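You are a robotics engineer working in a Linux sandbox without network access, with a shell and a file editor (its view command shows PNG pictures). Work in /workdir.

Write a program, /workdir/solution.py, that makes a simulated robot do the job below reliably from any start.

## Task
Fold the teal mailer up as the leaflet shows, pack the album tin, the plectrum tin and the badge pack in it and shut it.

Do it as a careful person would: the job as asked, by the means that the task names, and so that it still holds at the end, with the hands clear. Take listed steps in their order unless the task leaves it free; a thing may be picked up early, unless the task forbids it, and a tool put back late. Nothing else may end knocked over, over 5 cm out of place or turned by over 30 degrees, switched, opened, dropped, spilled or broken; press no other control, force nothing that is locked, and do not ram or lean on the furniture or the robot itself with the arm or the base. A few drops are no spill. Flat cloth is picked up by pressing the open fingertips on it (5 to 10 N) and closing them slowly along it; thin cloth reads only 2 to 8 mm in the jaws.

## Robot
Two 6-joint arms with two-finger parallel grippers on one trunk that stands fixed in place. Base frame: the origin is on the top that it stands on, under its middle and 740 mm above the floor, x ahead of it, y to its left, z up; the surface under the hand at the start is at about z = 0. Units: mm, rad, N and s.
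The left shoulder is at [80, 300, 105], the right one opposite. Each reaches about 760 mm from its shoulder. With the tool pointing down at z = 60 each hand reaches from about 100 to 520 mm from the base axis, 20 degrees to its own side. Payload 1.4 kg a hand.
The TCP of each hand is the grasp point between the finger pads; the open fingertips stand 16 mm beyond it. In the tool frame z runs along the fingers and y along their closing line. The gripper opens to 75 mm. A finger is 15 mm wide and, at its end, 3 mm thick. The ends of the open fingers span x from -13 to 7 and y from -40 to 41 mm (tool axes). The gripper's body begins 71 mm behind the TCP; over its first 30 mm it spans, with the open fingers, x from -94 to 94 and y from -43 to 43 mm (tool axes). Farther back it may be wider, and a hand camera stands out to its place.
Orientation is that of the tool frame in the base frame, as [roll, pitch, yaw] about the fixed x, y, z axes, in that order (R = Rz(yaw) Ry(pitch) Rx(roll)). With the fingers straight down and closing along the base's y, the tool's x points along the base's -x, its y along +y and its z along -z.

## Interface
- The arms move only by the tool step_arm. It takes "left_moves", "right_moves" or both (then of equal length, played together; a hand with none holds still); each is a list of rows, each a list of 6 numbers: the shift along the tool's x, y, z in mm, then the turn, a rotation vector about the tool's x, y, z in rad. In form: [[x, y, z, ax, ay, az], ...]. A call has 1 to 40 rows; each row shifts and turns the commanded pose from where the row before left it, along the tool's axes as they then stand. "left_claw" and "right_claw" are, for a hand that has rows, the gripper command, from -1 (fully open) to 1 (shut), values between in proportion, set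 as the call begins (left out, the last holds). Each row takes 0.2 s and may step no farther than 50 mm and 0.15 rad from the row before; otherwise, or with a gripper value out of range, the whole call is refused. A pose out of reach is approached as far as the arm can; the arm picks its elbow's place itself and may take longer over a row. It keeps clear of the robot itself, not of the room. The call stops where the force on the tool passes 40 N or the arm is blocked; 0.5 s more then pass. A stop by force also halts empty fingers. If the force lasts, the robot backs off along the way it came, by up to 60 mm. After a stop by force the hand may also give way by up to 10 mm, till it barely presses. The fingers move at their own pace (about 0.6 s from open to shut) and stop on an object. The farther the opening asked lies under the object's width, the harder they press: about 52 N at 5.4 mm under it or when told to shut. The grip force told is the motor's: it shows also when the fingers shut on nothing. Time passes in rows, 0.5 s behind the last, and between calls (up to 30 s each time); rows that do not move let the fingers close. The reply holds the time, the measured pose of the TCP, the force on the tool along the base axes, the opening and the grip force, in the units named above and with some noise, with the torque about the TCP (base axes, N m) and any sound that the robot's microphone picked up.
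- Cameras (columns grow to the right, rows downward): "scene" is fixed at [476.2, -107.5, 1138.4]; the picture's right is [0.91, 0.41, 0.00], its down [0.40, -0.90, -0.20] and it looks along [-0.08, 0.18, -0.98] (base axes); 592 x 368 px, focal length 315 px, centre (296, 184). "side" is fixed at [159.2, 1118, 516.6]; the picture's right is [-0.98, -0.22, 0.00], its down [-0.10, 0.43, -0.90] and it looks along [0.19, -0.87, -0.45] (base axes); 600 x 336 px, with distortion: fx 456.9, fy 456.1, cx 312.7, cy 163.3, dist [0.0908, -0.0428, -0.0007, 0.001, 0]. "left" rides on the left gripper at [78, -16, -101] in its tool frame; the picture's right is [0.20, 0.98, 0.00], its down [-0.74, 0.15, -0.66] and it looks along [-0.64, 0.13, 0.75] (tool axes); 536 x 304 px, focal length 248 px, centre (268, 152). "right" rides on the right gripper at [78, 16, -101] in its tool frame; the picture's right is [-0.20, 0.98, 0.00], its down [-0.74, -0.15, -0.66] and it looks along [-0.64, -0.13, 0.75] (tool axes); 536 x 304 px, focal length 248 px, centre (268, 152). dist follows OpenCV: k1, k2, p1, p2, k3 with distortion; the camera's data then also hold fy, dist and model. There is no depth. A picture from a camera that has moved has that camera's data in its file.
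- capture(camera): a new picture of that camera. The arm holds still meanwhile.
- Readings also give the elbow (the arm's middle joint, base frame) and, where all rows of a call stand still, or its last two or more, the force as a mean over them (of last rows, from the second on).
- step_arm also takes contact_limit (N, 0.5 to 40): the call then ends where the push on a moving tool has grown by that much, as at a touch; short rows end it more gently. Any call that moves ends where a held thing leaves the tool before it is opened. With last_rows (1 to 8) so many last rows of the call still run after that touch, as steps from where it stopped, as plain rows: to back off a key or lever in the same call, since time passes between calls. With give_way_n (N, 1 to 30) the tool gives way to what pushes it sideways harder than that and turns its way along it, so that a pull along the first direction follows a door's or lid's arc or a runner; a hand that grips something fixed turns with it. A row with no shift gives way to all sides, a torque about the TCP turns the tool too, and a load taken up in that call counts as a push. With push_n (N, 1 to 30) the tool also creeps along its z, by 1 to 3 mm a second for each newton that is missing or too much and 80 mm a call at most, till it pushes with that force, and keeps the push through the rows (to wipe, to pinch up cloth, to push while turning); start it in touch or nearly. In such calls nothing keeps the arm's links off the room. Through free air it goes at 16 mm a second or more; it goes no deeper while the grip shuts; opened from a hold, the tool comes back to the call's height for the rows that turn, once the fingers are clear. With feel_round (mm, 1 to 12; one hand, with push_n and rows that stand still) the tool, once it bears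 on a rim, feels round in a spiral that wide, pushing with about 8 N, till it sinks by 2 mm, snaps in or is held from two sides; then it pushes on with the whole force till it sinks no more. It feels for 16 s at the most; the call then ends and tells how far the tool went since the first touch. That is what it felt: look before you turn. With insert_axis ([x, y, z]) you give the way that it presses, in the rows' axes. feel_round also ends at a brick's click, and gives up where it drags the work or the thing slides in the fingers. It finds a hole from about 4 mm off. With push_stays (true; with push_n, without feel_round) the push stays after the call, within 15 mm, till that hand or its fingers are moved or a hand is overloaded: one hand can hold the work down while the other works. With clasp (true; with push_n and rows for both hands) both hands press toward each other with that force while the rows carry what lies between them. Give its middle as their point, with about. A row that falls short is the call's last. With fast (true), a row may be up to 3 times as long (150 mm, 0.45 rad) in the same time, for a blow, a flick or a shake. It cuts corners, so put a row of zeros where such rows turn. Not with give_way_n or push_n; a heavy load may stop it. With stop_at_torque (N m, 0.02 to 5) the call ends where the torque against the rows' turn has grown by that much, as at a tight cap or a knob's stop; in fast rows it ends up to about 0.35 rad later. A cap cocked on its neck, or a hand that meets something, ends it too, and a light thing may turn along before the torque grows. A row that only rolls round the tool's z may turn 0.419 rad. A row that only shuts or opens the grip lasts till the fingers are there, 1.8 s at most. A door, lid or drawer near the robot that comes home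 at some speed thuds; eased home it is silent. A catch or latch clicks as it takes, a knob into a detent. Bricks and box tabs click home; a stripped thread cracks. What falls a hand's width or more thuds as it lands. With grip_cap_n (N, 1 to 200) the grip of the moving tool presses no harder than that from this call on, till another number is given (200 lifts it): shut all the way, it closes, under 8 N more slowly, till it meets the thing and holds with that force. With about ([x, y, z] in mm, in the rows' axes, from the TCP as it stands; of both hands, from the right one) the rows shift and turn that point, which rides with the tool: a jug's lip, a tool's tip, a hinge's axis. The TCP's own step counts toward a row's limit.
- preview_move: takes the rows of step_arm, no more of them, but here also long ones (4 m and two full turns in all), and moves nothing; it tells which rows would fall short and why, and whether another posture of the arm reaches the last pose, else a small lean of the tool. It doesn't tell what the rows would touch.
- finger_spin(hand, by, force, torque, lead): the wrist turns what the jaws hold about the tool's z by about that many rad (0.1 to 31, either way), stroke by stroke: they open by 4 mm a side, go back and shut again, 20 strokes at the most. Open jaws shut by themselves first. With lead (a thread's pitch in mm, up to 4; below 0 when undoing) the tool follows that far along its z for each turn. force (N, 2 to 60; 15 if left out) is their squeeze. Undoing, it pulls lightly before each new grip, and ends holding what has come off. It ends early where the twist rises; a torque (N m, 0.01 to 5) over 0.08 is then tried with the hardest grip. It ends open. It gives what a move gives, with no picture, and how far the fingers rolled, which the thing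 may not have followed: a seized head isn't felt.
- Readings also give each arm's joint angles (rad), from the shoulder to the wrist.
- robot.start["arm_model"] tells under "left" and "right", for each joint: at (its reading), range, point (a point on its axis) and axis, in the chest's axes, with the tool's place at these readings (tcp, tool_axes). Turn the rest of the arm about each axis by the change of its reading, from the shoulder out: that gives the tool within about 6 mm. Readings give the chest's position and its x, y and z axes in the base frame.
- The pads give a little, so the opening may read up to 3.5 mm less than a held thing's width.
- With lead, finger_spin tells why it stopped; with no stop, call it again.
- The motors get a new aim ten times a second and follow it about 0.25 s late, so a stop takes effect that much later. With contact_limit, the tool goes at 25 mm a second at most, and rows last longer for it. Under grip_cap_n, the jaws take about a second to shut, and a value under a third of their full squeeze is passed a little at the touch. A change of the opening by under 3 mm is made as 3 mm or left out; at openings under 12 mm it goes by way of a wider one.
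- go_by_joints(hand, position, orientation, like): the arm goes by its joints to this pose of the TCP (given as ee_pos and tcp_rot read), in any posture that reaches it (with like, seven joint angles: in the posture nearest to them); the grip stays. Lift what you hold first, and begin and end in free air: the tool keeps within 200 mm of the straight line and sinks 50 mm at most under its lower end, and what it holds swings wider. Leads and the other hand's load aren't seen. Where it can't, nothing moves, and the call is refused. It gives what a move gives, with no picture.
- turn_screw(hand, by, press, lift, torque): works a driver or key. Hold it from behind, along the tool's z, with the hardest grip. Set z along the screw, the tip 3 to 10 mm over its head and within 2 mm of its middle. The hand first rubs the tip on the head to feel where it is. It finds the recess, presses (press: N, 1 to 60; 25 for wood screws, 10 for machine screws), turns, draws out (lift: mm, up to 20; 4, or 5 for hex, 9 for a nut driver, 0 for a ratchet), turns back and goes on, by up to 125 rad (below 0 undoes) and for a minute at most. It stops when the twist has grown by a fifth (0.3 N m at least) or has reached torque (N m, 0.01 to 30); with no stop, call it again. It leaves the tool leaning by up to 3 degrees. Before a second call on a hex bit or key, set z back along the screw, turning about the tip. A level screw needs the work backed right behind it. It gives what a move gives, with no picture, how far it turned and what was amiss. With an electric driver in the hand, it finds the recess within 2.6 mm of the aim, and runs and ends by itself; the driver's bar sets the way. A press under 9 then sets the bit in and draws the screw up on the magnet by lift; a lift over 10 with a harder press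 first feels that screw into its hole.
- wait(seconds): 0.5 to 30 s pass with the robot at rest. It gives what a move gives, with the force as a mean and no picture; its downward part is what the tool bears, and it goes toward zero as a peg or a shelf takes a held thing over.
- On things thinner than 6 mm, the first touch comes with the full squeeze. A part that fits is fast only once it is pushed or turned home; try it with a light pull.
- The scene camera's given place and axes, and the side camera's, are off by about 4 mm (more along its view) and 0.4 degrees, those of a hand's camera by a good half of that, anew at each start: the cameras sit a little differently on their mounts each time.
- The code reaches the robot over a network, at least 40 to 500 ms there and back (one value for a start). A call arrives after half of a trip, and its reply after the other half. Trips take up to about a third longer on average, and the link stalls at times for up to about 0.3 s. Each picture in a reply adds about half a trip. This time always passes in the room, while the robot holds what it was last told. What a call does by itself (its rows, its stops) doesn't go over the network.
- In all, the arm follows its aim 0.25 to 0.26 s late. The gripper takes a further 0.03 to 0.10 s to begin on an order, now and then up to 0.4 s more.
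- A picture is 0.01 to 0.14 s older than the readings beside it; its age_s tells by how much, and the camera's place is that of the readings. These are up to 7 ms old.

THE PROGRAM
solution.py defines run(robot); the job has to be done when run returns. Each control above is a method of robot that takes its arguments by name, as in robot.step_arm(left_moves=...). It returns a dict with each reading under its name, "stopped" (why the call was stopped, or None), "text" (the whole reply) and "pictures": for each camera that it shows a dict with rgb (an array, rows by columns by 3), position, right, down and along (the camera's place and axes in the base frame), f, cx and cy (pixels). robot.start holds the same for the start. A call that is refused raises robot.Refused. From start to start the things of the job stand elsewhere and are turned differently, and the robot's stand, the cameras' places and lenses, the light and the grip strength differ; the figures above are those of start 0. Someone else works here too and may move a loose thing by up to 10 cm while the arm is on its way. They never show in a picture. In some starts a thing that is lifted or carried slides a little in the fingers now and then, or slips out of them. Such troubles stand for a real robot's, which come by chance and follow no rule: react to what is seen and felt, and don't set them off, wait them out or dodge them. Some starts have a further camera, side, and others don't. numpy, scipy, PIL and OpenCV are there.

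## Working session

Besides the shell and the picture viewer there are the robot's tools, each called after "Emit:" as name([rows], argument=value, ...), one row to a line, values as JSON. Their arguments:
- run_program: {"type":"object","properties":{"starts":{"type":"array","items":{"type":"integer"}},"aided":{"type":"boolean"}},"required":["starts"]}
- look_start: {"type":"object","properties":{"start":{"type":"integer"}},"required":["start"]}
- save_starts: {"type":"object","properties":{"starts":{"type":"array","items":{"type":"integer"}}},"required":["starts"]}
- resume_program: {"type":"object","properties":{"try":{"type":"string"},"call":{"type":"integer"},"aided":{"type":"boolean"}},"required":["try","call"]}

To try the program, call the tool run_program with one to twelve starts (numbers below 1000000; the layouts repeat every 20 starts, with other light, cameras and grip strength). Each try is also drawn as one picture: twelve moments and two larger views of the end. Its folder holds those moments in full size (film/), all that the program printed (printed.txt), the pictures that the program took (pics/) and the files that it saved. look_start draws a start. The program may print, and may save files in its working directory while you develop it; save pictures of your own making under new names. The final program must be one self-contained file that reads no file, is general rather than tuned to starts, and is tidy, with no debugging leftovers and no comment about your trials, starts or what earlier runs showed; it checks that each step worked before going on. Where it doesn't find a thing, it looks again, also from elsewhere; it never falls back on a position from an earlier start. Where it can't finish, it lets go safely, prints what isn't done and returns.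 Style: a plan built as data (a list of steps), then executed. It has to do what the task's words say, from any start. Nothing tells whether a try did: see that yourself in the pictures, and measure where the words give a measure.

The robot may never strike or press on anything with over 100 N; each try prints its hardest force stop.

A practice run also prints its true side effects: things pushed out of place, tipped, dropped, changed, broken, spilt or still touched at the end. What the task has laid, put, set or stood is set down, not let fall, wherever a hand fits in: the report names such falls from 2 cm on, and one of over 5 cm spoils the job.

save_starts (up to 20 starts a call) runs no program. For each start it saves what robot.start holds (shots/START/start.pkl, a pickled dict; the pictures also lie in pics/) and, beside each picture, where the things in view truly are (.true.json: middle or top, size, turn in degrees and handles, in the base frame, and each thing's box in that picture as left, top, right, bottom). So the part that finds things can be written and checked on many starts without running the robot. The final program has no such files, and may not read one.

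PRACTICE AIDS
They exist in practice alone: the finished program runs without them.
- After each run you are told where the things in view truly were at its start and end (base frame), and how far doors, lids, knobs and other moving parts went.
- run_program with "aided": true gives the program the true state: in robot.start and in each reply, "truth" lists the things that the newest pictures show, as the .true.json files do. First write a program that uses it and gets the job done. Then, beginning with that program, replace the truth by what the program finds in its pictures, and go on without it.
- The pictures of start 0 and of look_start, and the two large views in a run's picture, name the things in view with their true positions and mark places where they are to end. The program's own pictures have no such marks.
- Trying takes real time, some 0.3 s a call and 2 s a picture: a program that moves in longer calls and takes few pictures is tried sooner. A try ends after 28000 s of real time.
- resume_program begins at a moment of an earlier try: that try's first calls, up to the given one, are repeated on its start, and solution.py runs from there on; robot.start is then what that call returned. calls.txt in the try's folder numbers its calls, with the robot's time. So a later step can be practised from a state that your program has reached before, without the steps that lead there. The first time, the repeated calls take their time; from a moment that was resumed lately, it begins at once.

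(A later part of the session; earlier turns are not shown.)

```bash
cd /workdir; cat src/e_motion.py
```

```text
# ---------------------------------------------------------------- moving and looking

# The tool is to have these axes and its point (tool frame) is to be at place, pushing with push.
Aim = namedtuple('Aim', 'place axes point push', defaults=(TIP, np.zeros(3)))
# A thing in the hand: its centre and axes in the tool frame, and balls that stand for it.
Held = namedtuple('Held', 'name centre axes balls')
CLEARANCE = 18
NEAR_ENOUGH = 45               # by so much the hand's far end may miss an aim
SHORT_TABLE = 586              # no more table than this is counted on before its far edge is seen


def fixtures(far):
    """The trunk, the wall at the table's far edge, the furniture behind the robot, and the corner of the leaflet."""
    trunk = Slab([(52 * cs(a)[0], 52 * cs(a)[1]) for a in range(0, 360, 45)], 2400)
    room = [rect(far + 4, 900, -900, 900), [(-70, -900), (-85, -250), (-150, 900), (-600, 0)],
            rect(-600, -46, -900, -390)]
    solids = [(slab, np.eye(3), np.zeros(3)) for slab in [trunk] + [Slab(outline, 2400) for outline in room]]
    for x, y in ((475, 185), (min(far - 200, 475), 355)):
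        solids.append((Slab([(x, 0), (900, 0), (900, 285), (x + 140, 285)], 600), rx(90), (y + 300) * Y))
    return solids


def upright(camera, forward=0, sideways=0):
    """Fingers down with the camera toward that bearing, then pointed forward, away from the camera, and sideways."""
    return rz(camera + 180) @ ry(180) @ rx(-sideways) @ ry(-forward)


def leaning(toward, tilt, camera):
    """Fingers down with the camera toward that bearing, then pointed by tilt toward a level direction."""
    return turned(np.cross(unit(toward), Z) * np.radians(tilt)) @ upright(camera)


def inward(hand, down, back, roll):
    """Fingers pointing at the mailer from the hand's side, and down and back by these angles.
    At roll 0 the camera is toward the mailer's front, at roll 90 it is below."""
    side = SIDE[hand]
    z = vec(-side * cs(down)[0] * cs(back)[0], cs(down)[0] * cs(back)[1], -cs(down)[1])
    x = vec(-side * cs(back)[1], -cs(back)[0], 0) * cs(roll)[0] + unit(z * z[2] - Z) * cs(roll)[1]
    return np.column_stack([x, np.cross(z, x), z])


class Hand:
    """One arm: what it was last told, and what it holds."""

    def __init__(self, name, start):
        self.name = name
        self.arm = Arm(start['arm_model'][name], vec(*start['chest position']))
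        self.drift = np.zeros(6)          # the way each joint last went, -1 to 1
        self.opening, self.item, self.pinch = start[name + '_gripper_width'], None, None
        self.clicks = 0
        self.take_over(start)
        self.adrift = False               # whether the robot's command may differ from the one reckoned here
        self.lens = Camera(name, start['pictures'][name])
        (p, R), (place, axes) = self.command, self.lens.told
        self.mount = (place - p) @ R, R.T @ axes
        self.trail = []                   # postures since it was last in free air

    def read_joints(self, readings):
        return np.array(readings[self.name + '_joint angles'])[JOINTS]

    def take_over(self, readings):
        """The robot has made the measured pose its command."""
        self.q, self.load = self.read_joints(readings), np.zeros(6)
        self.command = (np.array(readings[self.name + '_ee_pos'], float),
                        Rotation.from_euler('xyz', readings[self.name + '_tcp_rot']).as_matrix())

    def row(self, q, load, lead):
        """The next row for step_arm. The command goes beyond q by the load's due and, with lead, by the friction's."""
        self.drift = np.clip(self.drift + (q + load - self.q - self.load) / .004, -1, 1)
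        self.q, self.load = q, load
        self.trail.append(q)
        beyond = q + load + lead * (FRICTION + BACKLASH) * self.drift
        (p0, R0), (p, R) = self.command, self.arm.pose(np.clip(beyond, *(self.arm.range + (.02, -.02)).T))
        shift, turn = (p - p0) @ R0, rotvec(R0.T @ R)
        share = 1 / max(1, np.linalg.norm(shift) / 49, np.linalg.norm(turn) / .148)
        self.command = p0 + R0 @ shift * share, R0 @ turned(turn * share)
        self.sent.append((q, load, self.command))
        return (np.r_[shift, turn] * share).tolist()

    def rows(self, track, lead):
        self.sent = [(self.q, self.load, self.command)]
        return [self.row(q, load, lead) for q, load in track]

    def wind_back(self, row, text):
        """The call ended with this row; the reply's text tells by how much this hand fell short in it."""
        short = re.search(self.name + r' hand out of reach.*?short by ([\d.]+) mm and ([\d.]+) rad', text)
        (q0, load0, (p0, R0)), (q, load, (p, R)) = self.sent[row - 1:row + 1]
        turn, missing = rotvec(R0.T @ R), vec(*short.groups()) if short else np.zeros(2)
        done = np.maximum(1 - missing / (apart(p, p0) + .1, np.linalg.norm(turn) + .001), 0)
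        self.q, self.load = q0 + (q - q0) * done.mean(), load0 + (load - load0) * done.mean()
        self.command = p0 + (p - p0) * done[0], R0 @ turned(turn * done[1])

    def balls(self, opening=None):
        """Balls for the hand, on the way to a coming opening too, and for what it carries."""
        opening = self.opening if opening is None else opening
        balls = [hand_balls(self.name, width) for width in np.unique(np.linspace(self.opening, opening, 3))]
        return np.vstack(balls + ([self.item.balls] if self.item else []))


class Rig:
    """The robot with all that is known about its work."""

    def __init__(self, robot):
        self.robot, self.readings = robot, robot.start
        self.hands = {name: Hand(name, robot.start) for name in HANDS}
        self.belief = Belief({name: hand.arm for name, hand in self.hands.items()})
        self.items, self.packed = {}, []
        self.far, self.fixtures = None, fixtures(SHORT_TABLE)
        self.dice = np.random.default_rng(0)
        self.bound(self.stand(View('scene', robot.start['pictures']['scene']), {}))

    # ---- what is known

    def bound(self, view):
        """Notes the table's far edge, if the view shows it."""
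        self.far = far_edge(view)
        self.fixtures = fixtures(self.far or SHORT_TABLE)

    def angle(self, crease):
        return self.belief.mean[self.belief.index(crease)]

    def frame(self):
        return self.belief.mean[:3] * (1, 1, 0), rz(self.belief.mean[5])

    def at(self, place, axes, point=TIP, push=(0, 0, 0)):
        """An aim given in the mailer's frame."""
        origin, R = self.frame()
        return Aim(origin + R @ vec(*place), R @ axes, vec(*point), R @ vec(*push))

    def tip(self, hand, point=TIP):
        """Where a point of the tool is in the room."""
        p, R = self.belief.arm(hand).pose(self.hands[hand].read_joints(self.readings))
        return p + R @ point

    def local(self, place):
        origin, R = self.frame()
        return (place - origin) @ R

    def width(self, hand):
        return self.readings[hand + '_gripper_width']

    def balls(self, hand, q=None):
        q = self.hands[hand].read_joints(self.readings) if q is None else q
        return self.belief.arm(hand).balls(q, self.hands[hand].balls())

    def room(self, hand, opening=None, without=None, table=True):
        """A function that tells for a posture how far the arm is from everything.
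        The other arm counts twice: where it truly is, and where the robot, which keeps clear of it, takes it to be."""
        arm, own, other = self.belief.arm(hand), self.hands[hand].balls(opening), self.hands[OTHER[hand]]
        card = [slab for slab in self.belief.mailer().slabs if table or slab[1][2, 2] < .99]
        solids = Solids(card + [item.slab() for name, item in self.items.items() if name != without] + self.fixtures)
        (true, other_radii), (told, _) = self.balls(other.name), other.arm.balls(other.q + other.load, other.balls())

        def clearance(q):
            centres, radii = arm.balls(q, own)
            count, upper, both = len(own), slice(len(own), len(own) + 4), radii[:, None] + other_radii
            between = (cdist(centres, true) - both).min() - 5
            if between < 70:
                between = min(between, (cdist(self.hands[hand].arm.balls(q, own)[0], told) - both).min() - 12)
            return min(between, (solids.distance(centres) - radii).min(),
                       (centres[:, 2] - radii).min() if table else np.inf,
                       (cdist(centres[:count], centres[upper]) - radii[:count, None] - radii[upper]).min() - 5,
                       (apart(centres[:count], arm.base + 45 * Z) - radii[:count] - 60).min())
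        return clearance

    # ---- moving

    def play(self, tracks, opening=None, cap=None, rest=0, lead=True):
        """Sends each hand's postures, given as (joint angles, allowance for the load).
        It goes on, a few times, after a row that falls short or card that slides in the fingers."""
        count = max(map(len, tracks.values())) + rest
        tracks = {self.hands[hand]: (track + [track[-1]] * count)[:count] for hand, track in tracks.items()}
        options = {} if cap is None else {'grip_cap_n': cap}
        if opening is not None:
            for hand in tracks:
                options[hand.name + '_claw'], hand.opening = float(1 - 2 * min(opening, OPEN) / OPEN), opening
        first, patience = 0, 3
        while first < count:
            moves = {hand.name + '_moves': hand.rows(track[first:first + 40], lead) for hand, track in tracks.items()}
            self.readings = self.robot.step_arm(**moves, **options)
            text, stopped = self.readings['text'], self.readings['stopped']
            for hand in tracks:
                hand.clicks += sum(line.count('click') for line in text.splitlines() if line.startswith('heard'))
            if not stopped and 'out of reach' not in text:
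                first += 40
                continue
            row, patience = re.search(r'row (\d+)', text), patience - 1
            for hand in tracks:
                hand.adrift = True
                if row and not stopped:
                    hand.wind_back(int(row[1]), text)
                else:
                    hand.take_over(self.readings)
            if stopped and 'held thing' in stopped and any(hand.item for hand in tracks):
                raise Slip(stopped)
            if stopped and 'held thing' not in stopped:
                raise Bump(stopped)
            if not row or not patience or 'other arm' in text:
                raise Trouble(stopped or 'the arm fell short')
            first = min(first + int(row[1]), count - 1)

    def settle(self, hand):
        """In free air, tells the robot outright the pose that the rows were meant to add up to."""
        own = self.hands[hand]
        if own.adrift or np.abs(own.read_joints(self.readings) - own.q).max() > .04:
            with contextlib.suppress(self.robot.Refused):
                self.readings = self.robot.go_by_joints(
                    hand=hand, position=own.command[0].tolist(), like=list(self.readings[hand + '_joint angles']),
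                    orientation=Rotation.from_matrix(own.command[1]).as_euler('xyz').tolist())
                own.adrift = False

    def track(self, hand, aims, step):
        """Postures along straight lines through the aims."""
        arm, q, load, track = self.belief.arm(hand), self.hands[hand].q, self.hands[hand].load, []
        for aim in aims:
            (p0, R0), load0 = arm.pose(q), load
            q1, miss = arm.solve(aim.place, aim.axes, q, point=aim.point)
            if miss > NEAR_ENOUGH:
                raise Trouble(f'the {hand} hand cannot reach {aim.place.round()}')
            load = aim.push @ arm.jacobian(q1, aim.place)[:3] / 1000 / STIFFNESS
            (a, A), (b, B), (p1, R1) = arm.pose(q + load0), arm.pose(q1 + load), arm.pose(q1)
            count = int(max(apart(a, b) / step, np.linalg.norm(rotvec(A.T @ B)) / .12)) + 1
            turn = rotvec(R0.T @ R1)
            for share in np.arange(1, count + 1) / count:
                q = arm.solve(p0 + (p1 - p0) * share, R0 @ turned(turn * share), q)[0]
                track.append((q, load0 + (load - load0) * share))
        return track

    def move(self, hand, aims, step=15, **options):
        self.play({hand: self.track(hand, aims, step)}, **options)

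    def move_both(self, aims, step=15, **options):
        self.play({hand: self.track(hand, aims[hand], step) for hand in HANDS}, **options)

    def grip(self, hand, opening, cap=200, rows=3):
        self.play({hand: [(self.hands[hand].q, self.hands[hand].load)] * rows}, opening, cap)

    def posture(self, hand, aim):
        arm = self.belief.arm(hand)
        return min(arm.solve(aim.place, aim.axes, self.hands[hand].q, 15, aim.point),
                   arm.posture(aim.place, aim.axes, aim.point), key=lambda found: round(found[1]))

    def route(self, hand, goal, opening):
        """Postures that lead to the goal through free air: two random trees are grown till they meet, and the way
        through them is drawn taut. A thing is carried low and level: these bounds widen as the search goes on."""
        clearance, arm, start = self.room(hand, opening), self.hands[hand].arm, self.hands[hand].q
        ends = [(q, clearance(q)) for q in (start, goal)]
        ceiling = max(arm.pose(start)[0][2], arm.pose(goal)[0][2]) + 15

        def span(a, b):
            return np.linalg.norm((a - b) * LEVERS)

        def sound(q, slack):
            p, R = arm.pose(q)
            steady = p[2] < ceiling + slack and -R[2, 2] > cs(32 + slack / 4)[0]
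            return arm.margin(q) > .08 and abs(q[4] - np.pi / 2) < 1.3 and (steady or not self.hands[hand].item)

        def free(a, b, least=CLEARANCE):
            shares = self.dice.permutation(np.linspace(0, 1, int(span(a, b) / 12) + 2)[1:])
            return all(clearance(q) > min(least, *(room - 3 + .12 * span(q, end) for end, room in ends))
                       for q in a + shares[:, None] * (b - a))
        trees, path = ([[start]], [[goal]]), [start, goal] if free(start, goal) else None
        for count in range(6000):
            if path:
                break
            mine, theirs = trees[count % 2], trees[1 - count % 2]
            branch = mine[self.dice.integers(len(mine))]
            q = branch[-1] + self.dice.normal(size=6) * self.dice.uniform(10, 70) / LEVERS
            if sound(q, count / 25) and free(branch[-1], q):
                mine.append(branch + [q])
                nearest = min(theirs, key=lambda other: span(other[-1], q))
                if free(q, nearest[-1]):
                    path = (mine[-1] + nearest[::-1])[::1 if count % 2 == 0 else -1]
        if not path:
            raise Trouble(f'the {hand} hand finds no free way')
        short = [start]
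        while len(path) > 1:
            path = path[next(i for i in range(len(path) - 1, 0, -1) if i == 1 or free(path[0], path[i])):]
            short.append(path[0])
        for _, i, share in itertools.product(range(3), range(1, len(short) - 1), (.5, .25)):
            q = short[i] + share * ((short[i - 1] + short[i + 1]) / 2 - short[i])
            if free(short[i - 1], q, 1.5 * CLEARANCE) and free(q, short[i + 1], 1.5 * CLEARANCE):
                short[i] = q
        return short

    def make_room(self, hand, goal, opening=None):
        """Sends the other hand home if it is idle and this one would be cramped in that posture."""
        other = self.hands[OTHER[hand]]
        if self.room(hand, opening)(goal) < 4 and not (other.pinch or other.item or other.load.any()):
            self.go_home(other.name)

    def journey(self, hand, goal, opening=None):
        """Goes to a posture through free air."""
        self.make_room(hand, goal, opening)
        if self.room(hand, opening)(goal) < -4:
            raise Trouble(f'there is no room for the {hand} hand')
        arm, path, track = self.hands[hand].arm, self.route(hand, goal, opening), []
        for a, b in zip(path, path[1:]):
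            poses = [arm.pose(q) for q in np.linspace(a, b, 7)]
            pace = max(max(apart(p, p1) / 34, np.linalg.norm(rotvec(R.T @ R1)) / .13)
                       for (p, R), (p1, R1) in zip(poses, poses[1:]))
            track += [(q, np.zeros(6)) for q in np.linspace(a, b, int(6 * pace) + 2)[1:]]
            track += track[-1:]
        clearance = self.room(hand, opening)
        if opening not in (None, self.hands[hand].opening) and clearance(path[0]) < 8:
            clear = next((i for i, (q, _) in enumerate(track) if clearance(q) > 12), len(track) - 1)
            self.play({hand: track[:clear + 1]})
            track = track[clear:]
        self.play({hand: track}, opening)
        self.settle(hand)
        self.hands[hand].trail = [goal]

    def travel(self, hand, aim, opening=None):
        goal, miss = self.posture(hand, aim)
        if miss > NEAR_ENOUGH:
            raise Trouble(f'the {hand} hand cannot reach {aim.place.round()}')
        self.journey(hand, goal, opening)

    def go_home(self, hand):
        home = Aim(vec(265, -443 * SIDE[hand], 150), upright(180 - 35 * SIDE[hand], 10))
        self.travel(hand, home, None if self.hands[hand].item else OPEN)

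    def back_out(self, hand):
        """Goes back the way it came until it is clear."""
        trail, clearance, track = self.hands[hand].trail, self.room(hand), []
        if clearance(self.hands[hand].q) < 8 or self.hands[hand].load.any():
            nearest = min(range(len(trail)), key=lambda i: apart(trail[i], self.hands[hand].q) - i * 1e-4, default=-1)
            for q in trail[:nearest + 1][::-1]:
                track.append((q, np.zeros(6)))
                if clearance(q) > 12:
                    break
        if track:
            self.play({hand: track})

    # ---- looking

    def stand(self, camera, postures):
        """Tells a camera how the arms stand."""
        centres, radii = zip(*(self.balls(hand, postures.get(hand)) for hand in HANDS))
        camera.balls = np.vstack(centres), np.concatenate(radii)
        if camera.name in HANDS:
            hand = self.hands[camera.name]
            q = postures.get(camera.name, hand.read_joints(self.readings))
            camera.joints = q, q - BACKLASH * hand.drift
        self.belief.aim(camera, self.belief.mean)
        return camera

    def picture(self, name):
        return self.stand(View(name, self.robot.capture(camera=name)['pictures'][name]), {})

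    def vantage(self, hand, target, wanted, clear=25):
        """Goes to where the hand's camera will tell most about the wanted entries of the belief, if it can."""
        own, arm, clearance, choices = self.hands[hand], self.belief.arm(hand), self.room(hand), []
        balls, homeward = own.balls(), np.degrees(np.arctan2(*(arm.base - target)[1::-1]))
        for _ in range(400):
            R = upright(homeward + self.dice.uniform(-100, 100), self.dice.uniform(-20, 55), self.dice.uniform(-30, 30))
            sight = R @ own.mount[1] @ unit([self.dice.uniform(-.5, .5), self.dice.uniform(-.45, -.1), 1])
            place = target - sight * self.dice.uniform(170, 360) - R @ own.mount[0]
            if (place[2] + balls[:, :3] @ R[2] - balls[:, 3]).min() < clear or apart(place, arm.base) > 640:
                continue
            q, miss = arm.posture(place, R)
            if miss < 1 and arm.margin(q) > .2 and abs(q[4] - np.pi / 2) < 1.2 and clearance(q) > clear:
                camera, (p, R) = copy.copy(own.lens), own.arm.pose(q)
                camera.told = p + R @ own.mount[0], R @ own.mount[1]
                gain = self.belief.gain(self.stand(camera, {hand: q}), wanted)
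                choices.append((gain - np.linalg.norm((q - own.q) * LEVERS) / 1000, q))
                if len(choices) == 20:
                    break
        if choices:
            self.journey(hand, max(choices, key=lambda choice: choice[0])[1])
        return bool(choices)

    def glance(self, hand, watch=None):
        """Looks from where the hand is and from above. Seeks the mailer anew if it is not where it was."""
        views = [self.picture(hand), self.picture('scene')]
        if self.belief.absorb(views, watch):
            return True
        before = self.belief.mean.copy(), self.belief.cov.copy()
        self.belief.search(views[1], 130, 42)
        if self.belief.absorb(views, watch):
            return True
        self.belief.mean, self.belief.cov = before
        return False

    def inspect(self, hand, watch=None, slip=3, also=None):
        """Finds the mailer and the angles of the watched creases, within the range given for each.
        An angle that is not as expected has to be seen twice. The creases in also, and those that don't fit
        the pictures, are watched as well, but not insisted on."""
        belief, needed, fitted = self.belief, set(watch or ()), False
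        watch, guesses = (watch or {}) | (also or {}), {crease: [self.angle(crease)] for crease in CREASES}
        belief.loosen(slip)
        for count in range(6):
            belief.expect({crease: guesses[crease][-1] for crease in watch}, 10)
            panels = [belief.mailer().slabs[list(PANELS).index(name)] for name in watch or ['floor']]
            target = np.mean([R @ panel.corners.mean(0) + t for panel, R, t in panels], 0)
            if not count or self.vantage(hand, target, [0, 1, 5] + [belief.index(crease) for crease in watch]):
                fitted = self.glance(hand, watch)
                for crease in filter(belief.sure_of, list(watch) if fitted else ()):
                    if np.abs(np.subtract(guesses[crease], self.angle(crease))).min() < 9:
                        del watch[crease]
                    guesses[crease].append(self.angle(crease))
                for crease in belief.misfits() if count < 3 else ():
                    watch.setdefault(crease, (max(self.angle(crease) - 90, -50), min(self.angle(crease) + 40, 120)))
            if fitted and not (watch if count < 3 else needed & set(watch)):
                return belief.expect({crease: guesses[crease][-1] for crease in watch}, 6)
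        raise Trouble('the cameras do not make out the ' + ' and the '.join(needed & set(watch) or ['mailer']))

    def approach(self, hand, opening, *where):
        """Travels to a pose in the mailer's frame and makes sure that the mailer is still there."""
        for _ in range(3):
            aim = self.at(*where)
            self.travel(hand, aim, opening)
            self.inspect(hand, slip=1)
            if apart(self.tip(hand, aim.point), self.at(*where).place) < 12:
                return
        raise Trouble('the mailer does not stay put')
```

```bash
cd /workdir; cat src/d_belief.py; cat L; cat dev.py
```

```text
# ---------------------------------------------------------------- what is known

class Belief:
    """The mailer's pose and creases, and how far the scene camera and the arms are off, as one Gaussian.

    An arm's errors are those of its joints' zeros, its base's place and axes, and its camera's place and axes."""
    POSE, FOLDS = np.arange(6), 6 + np.arange(len(CREASES))
    PARTS = {'scene': 22 + np.arange(6), 'left': 28 + np.arange(18), 'right': 46 + np.arange(18)}
    ARM = np.r_[np.radians([1.5] * 3 + [2] * 3), 5, 3, 2, np.radians([.5, .8, .1]),
                1.6, 1.6, 1.8, np.radians([.25] * 3)]
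    SPREAD = np.r_[10, 10, .5, .3, .3, 3, [1] * len(CREASES), 6, 6, 8, np.radians([.5] * 3), ARM, ARM]
    WOBBLE = {'scene': np.r_[[.5] * 3, np.radians([.03] * 3)], 'hand': np.r_[[1.] * 3, np.radians([.25] * 3)]}

    def __init__(self, arms):
        self.arms = arms
        self.mean, self.cov = np.zeros(len(self.SPREAD)), np.diag(self.SPREAD ** 2)
        self.mean[0] = 300
        self.tally = np.zeros((2, 2, len(PANELS)))     # edge points found and sought: by a hand's camera, by all
        self.fast = []                                 # creases that can't move any more

    def mailer(self, mean=None):
        mean = self.mean if mean is None else mean
        axes = turned(np.radians([mean[3], mean[4], 0])) @ rz(mean[5])
        return Mailer(mean[:3].copy(), axes, dict(zip(CREASES, mean[self.FOLDS])))

    def arm(self, hand):
        return self.arms[hand].off_by(self.mean[self.PARTS[hand]])

    def index(self, crease):
        return self.FOLDS[CREASES.index(crease)]

    def reset(self, index, value, spread):
        self.cov[index, :] = self.cov[:, index] = 0
        self.mean[index], self.cov[index, index] = value, np.square(spread)

    def expect(self, angles, spread=5):
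        for crease, angle in angles.items():
            self.reset(self.index(crease), angle, spread)

    def lay(self, place, yaw, spread):
        self.reset(self.POSE, vec(*place[:2], 0, 0, 0, yaw), vec(spread, spread, .5, .3, .3, spread / 3))

    def loosen(self, slip):
        """The mailer was handled: it may have slid that far, and its raised panels may have given a little."""
        grown = np.zeros(len(self.mean))
        grown[[0, 1, 5]] = slip, slip, slip / 3
        grown[self.FOLDS] = np.where(np.abs(self.mean[self.FOLDS]) > 3, 1 + slip / 3, .15)
        grown[[self.index(crease) for crease in self.fast]] = 0
        grown[22:] = .02 * self.SPREAD[22:]
        self.cov = self.cov + np.diag(grown ** 2)
        self.reset([2, 3, 4], 0, vec(.6, .4, .4))

    def aim(self, camera, mean, wobble=np.zeros(6)):
        """Puts the camera where the errors have it; returns how its shift and turn follow from them."""
        (place, axes), errors = camera.told, mean[self.PARTS[camera.name]]
        chain = np.zeros((6, len(self.mean)))
        if camera.name == 'scene':
            place, axes = place + errors[:3], turned(errors[3:]) @ axes
            chain[:, self.PARTS['scene']] = np.eye(6)
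        else:
            (read, true), arm = camera.joints, self.arms[camera.name].off_by(errors)
            (p0, R0), (p, R) = self.arms[camera.name].pose(read), arm.pose(true)
            place, axes = p + R @ ((place - p0) @ R0 + errors[12:15]), R @ turned(errors[15:]) @ R0.T @ axes
            base = np.eye(6)
            base[:3, 3:] = np.cross(np.eye(3), place - arm.base).T
            chain[:, self.PARTS[camera.name]] = np.hstack([arm.jacobian(true, place), base, block_diag(R, R)])
        camera.place, camera.axes = place + wobble[:3], turned(wobble[3:]) @ axes
        return chain

    def wobble(self, camera):
        return self.WOBBLE['scene' if camera.name == 'scene' else 'hand']

    def slopes(self, edges, chain):
        own, by_camera = edges.gradients()
        slopes = by_camera @ chain
        slopes[:, :own.shape[1]] += own
        return slopes, by_camera

    def gain(self, camera, wanted):
        """How much a picture from this camera would tell about the wanted entries."""
        chain = self.aim(camera, self.mean)
        edges = Edges(camera, self.mailer())
        J = np.hstack(self.slopes(edges, chain)) / edges.noise[:, None]
        after = np.linalg.inv(block_diag(np.linalg.inv(self.cov), np.diag(self.wobble(camera) ** -2.)) + J.T @ J)
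        part = np.ix_(wanted, wanted)
        return (np.linalg.slogdet(self.cov[part])[1] - np.linalg.slogdet(after[part])[1]) / 2

    def search(self, view, reach, turn):
        """Seeks the mailer's silhouette in the scene picture, that far from where it was."""
        self.aim(view, self.mean)
        mailer = self.mailer()
        for reach, turns in ((reach, np.arange(-turn, turn + 1, 6)), (40, np.arange(-6, 7, 2))):
            pixel, depth = view.project(mailer.place)
            fits = [(*view.best_shift(mailer.moved(0, t), int(reach * view.f / depth)), t) for t in turns]
            shift, _, turn = max(fits, key=lambda fit: fit[1])
            mailer = mailer.moved(view.on_plane(pixel + shift, 0) - mailer.place * (1, 1, 0), turn)
        self.lay(mailer.place, mailer.yaw, 8)

    def sweep(self, views, mailer, crease, low, high):
        """The angle of a crease that agrees best with the views."""
        lever = PANELS[crease].length * (3 if crease in ('back', 'lid') or 'outer' in crease else 1)
        angles = np.arange(low, high + 1, min(np.degrees(4.5 / lever), 4))
        scores = -6 * np.log1p(((angles - self.mean[self.index(crease)]) / 12) ** 2)
        for view in views:
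            evidence = view.evidence(view.teal > TEAL)
            area = (view.project(mailer.frames['floor'][1])[1] / view.f) ** 2 / 120
            for i, angle in enumerate(angles):
                trial = mailer.folded({crease: angle})
                offsets = Edges(view, trial, crease).offsets(4)
                scores[i] += area * np.vdot(view.card(trial), evidence) + (1.5 * np.exp(-offsets ** 2 / 12) - .5).sum()
        return angles[scores.argmax()]

    def fit(self, views, mean, wobbles, reaches):
        """Gauss-Newton rounds on the edges, each seeking them less far; returns the state and its covariance."""
        size = len(self.mean)
        prior = block_diag(np.linalg.inv(self.cov), *(np.diag(self.wobble(view) ** -2.) for view in views))
        state, centre = np.r_[mean, wobbles.ravel()], np.r_[self.mean, np.zeros(wobbles.size)]
        cov = np.linalg.inv(prior)
        for round_, reach in enumerate(reaches):
            mailer, rows = self.mailer(state), []
            for i, view in enumerate(views):
                own = slice(size + 6 * i, size + 6 * i + 6)
                chain = self.aim(view, state, state[own])
                edges = Edges(view, mailer)
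                J = np.zeros((len(edges.noise), len(state)))
                J[:, :size], J[:, own] = self.slopes(edges, chain)
                rows.append(np.c_[edges.offsets(reach if view.name != 'scene' else reach / 2 + 1), edges.noise, J])
            rows = np.vstack(rows)
            rows = rows[np.isfinite(rows[:, 0])]
            folds = rows[:, 2:][:, self.FOLDS]
            doubt = np.sqrt(((folds @ cov[np.ix_(self.FOLDS, self.FOLDS)]) * folds).sum(1))
            rows = rows[doubt < 2 * reach]
            offsets, noise, J, step = rows[:, 0], rows[:, 1], rows[:, 2:], np.zeros(len(state))
            for _ in range(4):
                weights = noise ** -2. / (1 + ((offsets - J @ step) / (.3 * reach + .3)) ** 2)
                information = prior + (J.T * weights) @ J
                step = np.linalg.solve(information, (J.T * weights) @ offsets + prior @ (centre - state))
            state, cov = state + step, np.linalg.inv(information)
        for i, view in enumerate(views):
            self.aim(view, state, state[size + 6 * i:size + 6 * i + 6])
        return state[:size], state[size:].reshape(-1, 6), cov[:size, :size]

    def absorb(self, views, watch):
        """Takes the views in; watch gives the range of each crease that may have changed. False if they don't fit."""
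        before = self.mean.copy(), self.cov.copy()
        wobbles = np.zeros((len(views), 6))
        for view, wobble in zip(views, wobbles):
            chain = self.aim(view, self.mean)
            if np.trace((chain @ self.cov @ chain.T)[3:, 3:]) > np.radians(1.2) ** 2:
                shift, _ = view.best_shift(self.mailer(), 40)
                wobble[3:] = view.axes @ vec(shift[1], -shift[0], 0) / view.f
        mean = self.mean
        if watch:
            self.expect({crease: self.mean[self.index(crease)] for crease in watch}, 60)
            mean, wobbles, _ = self.fit(views, mean, wobbles, (10, 6, 4))
            mean[self.FOLDS] = np.where(np.isin(CREASES, list(watch)), self.mean[self.FOLDS], mean[self.FOLDS])
            for crease in sorted(watch, key=CREASES.index):
                mean[self.index(crease)] = self.sweep(views, self.mailer(mean), crease, *watch[crease])
                self.expect({crease: mean[self.index(crease)]}, 4)
        self.mean, _, self.cov = self.fit(views, mean, wobbles, (6, 4, 3, 2) if watch else (14, 10, 6, 4, 3, 2))
        seen = [Edges(view, self.mailer()) for view in views]
        found = [np.abs(edges.offsets(3)) < 2.2 for edges in seen]
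        counts = np.array([[np.bincount(edges.panel, weights, len(PANELS)) for weights in (hits, np.ones(len(hits)))]
                           for edges, hits in zip(seen, found)])
        self.tally = np.array([counts[[view.name in HANDS for view in views]].sum(0), counts.sum(0)])
        if any(hits.sum() < .55 * len(hits) - 8 for hits in found):
            self.mean, self.cov = before
            return False
        return True

    def sure_of(self, crease):
        (near, _), (found, sought) = self.tally @ SWUNG[:, CREASES.index(crease)]
        spread = np.sqrt(self.cov.diagonal()[self.index(crease)])
        return (near >= 8 or found >= 45) and found >= .6 * sought and spread < 2.5

    def misfits(self):
        """Creases whose panels are not where the last pictures were expected to show them."""
        found, sought = self.tally[0] @ SWUNG
        return [crease for crease, hits, count in zip(CREASES, found, sought)
                if hits < .4 * count - 5 and crease not in self.fast]
#!/bin/bash
# L run[_startN] [from-call] [to-call] : compact log
f=$(ls -d /workdir/runs/$1 /workdir/runs/$1_* 2>/dev/null|head -1)/log.txt
awk -v a=${2:-0} -v b=${3:-99999} '($1+0>=a && $1+0<=b) || $1+0==0 && a==0' $f | grep -vE "${SKIP:-vantage  |go_home>travel}" | sed -E 's/[a-z_>]*>([a-z_]+>[a-z_]+) /\1 /; s/-0([],])/0\1/g' | cut -c1-${W:-230}
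"""dev harness: logs truth beside belief, saves state at step starts, resumes."""
import os
os.environ['OMP_NUM_THREADS']=os.environ['OPENBLAS_NUM_THREADS']='1'
import sys,glob,time,traceback,inspect as _insp
import core
from dbg import *
cv2.setNumThreads(1)
try:
    import threadpoolctl; threadpoolctl.threadpool_limits(1)
except Exception: pass
class Spy:
    def __init__(s,robot): s.r=robot; s.start=robot.start; s.n=0; s.true=None; s.T={}; s.t=robot.start['t']; s.f=open('log.txt','a',buffering=1); s.rig=None; s.Refused=robot.Refused; s.lastang={}; s.take(robot.start); s.dropped=set(); s.dice=np.random.default_rng(int(abs(sum(robot.start['right_ee_pos']))*10))
    def take(s,r):
        s.t=r.get('t',s.t)
        if 'truth' in r:
            s.true=true_mailer(r['truth'],s.true); s.T.update({t['name']:t for t in r['truth']})
    def log(s,*a): print(s.n,*a,file=s.f)
    def angs(s,changed=True):
        if s.true is None: return ''
        A={k:round(v) for k,v in s.true.angles.items()}; o=' '.join(f'{SHORT[k]}={v}' for k,v in A.items() if (abs(v-s.lastang.get(k,0))>=2 if changed else abs(v)>1))
        pose=(*s.true.place.round(),round(s.true.yaw))
        if not changed or np.abs(np.subtract(pose,s.lastang.get('pose',(0,0,0,0)))).max()>=2: o+=' @%d,%d,%d,%d'%pose; s.lastang['pose']=pose
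        s.lastang.update({k:v for k,v in A.items() if abs(v-s.lastang.get(k,0))>=2}); return o
    def where(s):
        return '>'.join(f.function for f in _insp.stack(0)[::-1] if f.filename.endswith('core.py') and f.function not in ('perform','play','move','go','both','move_both','journey','push','<lambda>','glance','picture'))
    def slipped(s,k):
        '''test only: lets the carried thing fall once per thing, to exercise the recovery'''
        H=s.rig.hands['right']; w=s.where()
        if not (SLIPS and H.item and 'right_moves' in k and 'pack' in w and H.item.name not in s.dropped and w.endswith('approach>travel')): return None
        rows=k['right_moves']; s.dropped.add(H.item.name); i=int(s.dice.integers(len(rows)//4,len(rows)-1))
        s.r.step_arm(right_moves=rows[:i]); s.r.step_arm(right_moves=rows[i:i+1]+[[0]*6],right_claw=max(1-2*(H.opening+10)/75,-1))
        r=dict(s.r.step_arm(right_moves=[[0]*6]*3,right_claw=1)); s.n+=2; r['stopped']='emulated: the held thing left the tool'
        s.take(s.r.capture(camera='scene')); s.n+=1; s.log('   DROP',H.item.name,i,len(rows),s.things()); return r
    def things(s): return ' '.join('%s[%s|%.0f]'%(k[:5],','.join('%.0f'%x for x in s.rig.local(vec(*s.T[k]['centre']))),wrap(s.T[k]['yaw']-s.rig.belief.mean[5])) for k in KINDS if k in s.T)
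    def step_arm(s,**k):
        r=s.slipped(k) or s.r.step_arm(**k); s.n+=1; s.take(r); rig=s.rig; o=''
        for h in HANDS:
            if h+'_moves' in k:
                H=rig.hands[h]; A=rig.belief.arm(h); p,R=A.pose(H.read_joints(r)); p1,R1=A.pose(H.q); M=rig.frame()[1]
                f=lambda v:','.join('%.0f'%x for x in v)
                o+=f" {h[0]}[{f(rig.local(p+R@TIP))}] e[{f((p+R@TIP-p1-R1@TIP)@M)}] F[{f(np.array(r[h+'_wrist_force'])@M)}]"+(f" w{r[h+'_gripper_width']:.1f}/{r[h+'_gripper_force']:.0f}" if h+'_claw' in k or 'grip_cap_n' in k else '')
        g=cmd_gap(rig)
        if g<15: o+=' GAP%.0f'%g
        o+=near(rig,{h:len(k[h+'_moves']) for h in HANDS if h+'_moves' in k})
        ex=[l for l in r['text'].split('\n') if not l.startswith(('t:','left_','right_','chest','left joints','right joints'))]
        s.log(s.where().split('>',1)[-1][-34:],o,s.angs(),*ex); return r
    def capture(s,**k):
        r=s.r.capture(**k); s.n+=1; s.take(r); return r
    def __getattr__(s,n):
        def f(**k): r=getattr(s.r,n)(**k); s.n+=1; s.take(r); s.log('   CALL',n,k.get('hand')); return r
        return f
_absorb=Belief.absorb; SPY=None; SLIPS=False
def absorb(self,views,watch):
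    pre=(self.mean.copy(),self.cov.copy()); t0=time.process_time(); ok=_absorb(self,views,watch); s=SPY; m=self.mailer(); o=''
    if s.true is not None:
        o='d[%.0f,%.0f,%.1f]'%(*(m.place-s.true.place)[:2],wrap(m.yaw-s.true.yaw))
        o+=''.join(f" {SHORT[k]}:{m.angles[k]:.0f}/{s.true.angles[k]:.0f}"+('(%d,%d/%d%s)'%(*(self.tally@SWUNG[:,CREASES.index(k)]).ravel()[[0,2,3]],'' if self.sure_of(k) else '?') if k in (watch or {}) else '') for k in CREASES if k in (watch or {}) or abs(m.angles[k]-s.true.angles[k])>5)
    s.log('  LOOK' if ok else '  MISFIT',views[0].name,o,*['~'+SHORT[k] for k in self.misfits()])
    os.makedirs('looks',exist_ok=True)
    with open(f'looks/{s.n}.pkl','wb') as f: pickle.dump(dict(views=[{k:v for k,v in x.__dict__.items() if k not in ('excess','teal','covered')} for x in views],watch=watch,pre=pre,post=self.mean.copy(),true=s.true,arms=self.arms,ok=ok),f)
    return ok
Belief.absorb=absorb
def go(robot,src=None,until=None,plan=None,tries=1,slips=False):
    global SPY,SLIPS
    SLIPS=slips
    core.TRIES=tries
    spy=SPY=Spy(robot); first=0; plan=plan or core.PLAN; saves=[]
    if robot.start['t']>0:
        cands=[x for r in ([src] if isinstance(src,str) else src) for f in glob.glob(f'/workdir/runs/{r}*/states.pkl') for x in pickle.load(open(f,'rb'))]
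        x=min(cands,key=lambda x:abs(x['t']-robot.start['t'])+np.abs(np.subtract(x['rig']['readings']['left_joint angles'],robot.start['left_joint angles'])).sum()*10)
        rig=Rig.__new__(Rig); rig.__dict__.update(x['rig']); rig.robot=spy; spy.n=x['n']; spy.true=x['true']; spy.T=x['T']; first=[x['what'].startswith(p[0]) and (p[0]==x['what'] or 'tuck' in p[0]) for p in plan].index(True); [H.__dict__.setdefault('clicks',0) for H in rig.hands.values()]
    else: rig=Rig(spy)
    spy.rig=rig; summary=[]
    core.print=lambda *a:(spy.log('!!',*a,*([] if isinstance(sys.exception(),(Trouble,type(None))) else [traceback.format_exc()])),summary.append('!%d %s'%(spy.n,' '.join(map(str,a)).split(': ',1)[-1])))
    try:
        for step in plan[first:]:
            spy.n+=0
            saves.append(copy.deepcopy(dict(what=step[0],n=spy.n,t=spy.t,true=spy.true,T=spy.T,rig={k:(v if k!='readings' else {a:b for a,b in v.items() if a!='pictures'}) for k,v in rig.__dict__.items() if k!='robot'})))
            pickle.dump(saves,open('states.pkl','wb'))
            spy.log('##',step[0],'t=%.0f'%spy.t,spy.angs(False),*(['far',rig.far] if 'aside' in step[0] else []),time.strftime('%H:%M'))
            if step[0]==until: break
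            if not perform(rig,*step): summary.append('FAILED '+step[0]); break
    except Exception:
        spy.log(traceback.format_exc()); summary.append(traceback.format_exc()[-420:])
    spy.log('## END t=%.0f cpu=%.0f'%(spy.t,time.process_time()),spy.angs(False))
    print('\n'.join(x[:110] if x[0]=='!' else x for x in summary[-4:])); print(spy.n,spy.angs(False))
def explain(rig,hand,q,opening=None):
    arm,own=rig.belief.arm(hand),rig.hands[hand].balls(opening); c,r=arm.balls(q,own); o,orr=rig.balls(OTHER[hand]); n=len(own)
    D={k:(Solids([s]).distance(c)-r).min() for k,s in [*zip(PANELS,rig.belief.mailer().slabs),*((k,i.slab()) for k,i in rig.items.items()),*zip(('pole','wall','behind','chair','leaflet','leaflet2'),rig.fixtures)]}
    D.update(table=(c[:,2]-r).min(),other=(cdist(c,o)-r[:,None]-orr).min()-5,upper=(cdist(c[:n],c[n:n+4])-r[:n,None]-r[n:n+4]).min(),column=(apart(c[:n],arm.base+45*Z)-r[:n]-60).min())
    return {k:round(v) for k,v in sorted(D.items(),key=lambda x:x[1])[:2]}
def cmd_gap(rig):
    B=[]
    for h in HANDS:
        H=rig.hands[h]; B.append(H.arm.balls(H.arm.solve(*H.command,H.q)[0],hand_balls(h,H.opening)))
    return (cdist(B[0][0],B[1][0])-B[0][1][:,None]-B[1][1]).min()
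def part(i,n): return ('fin' if i<n-19 else 'palm' if i<n-7 else 'wrist' if i<n-3 else 'cam') if i<n else 'upper' if i<n+5 else 'fore' if i<n+10 else 'J%d'%(i-n-6)
def near(rig,moved):
    best={}; n=len(hand_balls('left',0))
    for j in range(1,max(moved.values())+1):
        B={h:rig.belief.arm(h).balls(rig.hands[h].trail[-j] if h in moved and len(rig.hands[h].trail)>=j else rig.hands[h].q,hand_balls(h,rig.hands[h].opening)) for h in HANDS}
        def note(k,D,f):
            i=np.unravel_index(D.argmin(),D.shape)
            if D[i]<best.get(k,(10,))[0]: best[k]=(D[i],f(*i))
        note('o',cdist(B['left'][0],B['right'][0])-B['left'][1][:,None]-B['right'][1],lambda a,b:'l%s-r%s'%(part(a,n),part(b,n)))
        for h in moved:
            c,r=B[h]; note(h+'s',cdist(c[:n],c[n:n+4])-r[:n,None]-r[n:n+4],lambda a,b:h[0]+part(a,n)+'-own')
            for name,f in zip(('pole','wall','behind','chair','leaf','leaf'),rig.fixtures): note(h+name,Solids([f]).distance(c)-r,lambda a:h[0]+part(a,n)+'-'+name)
            note(h+'tab',c[n-19:,2]-r[n-19:],lambda a:h[0]+part(a+n-19,n)+'-table')
    return ''.join(' NEAR:%s%.0f'%(w,d) for d,w in best.values())
_journey=Rig.journey
def journey(rig,hand,goal,opening=None):
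    e=explain(rig,hand,goal,opening)
    if min(e.values())<8: SPY.log('   TIGHT',hand,e,rig.belief.arm(hand).pose(goal)[0].round())
    return _journey(rig,hand,goal,opening)
Rig.journey=journey

_stroke=core.stroke
def stroke(rig,clasp,turn,axes):
    SPY.log('   STROKE',[c[:2].tolist() for c,o in clasp],round(turn),[core.course(rig,c,turn)[[0,-1],:2].round().tolist() for c,o in clasp])
    return _stroke(rig,clasp,turn,axes)
core.stroke=stroke

_pick=core.pick
def pick(rig,name,styles):
    SPY.log('   PICK',name,len(styles),SPY.things()); return _pick(rig,name,styles)
core.pick=pick
_take_aim=core.take_aim
def take_aim(rig,name,styles):
    aim,op=_take_aim(rig,name,styles); it=rig.items[name]
    SPY.log('   AIM',name,rig.local(it.centre).round(),round(wrap(it.yaw-rig.belief.mean[5])),'worth %.0f'%core.best_grasp(rig,it,styles)[0],SPY.things()); return aim,op
core.take_aim=take_aim
```

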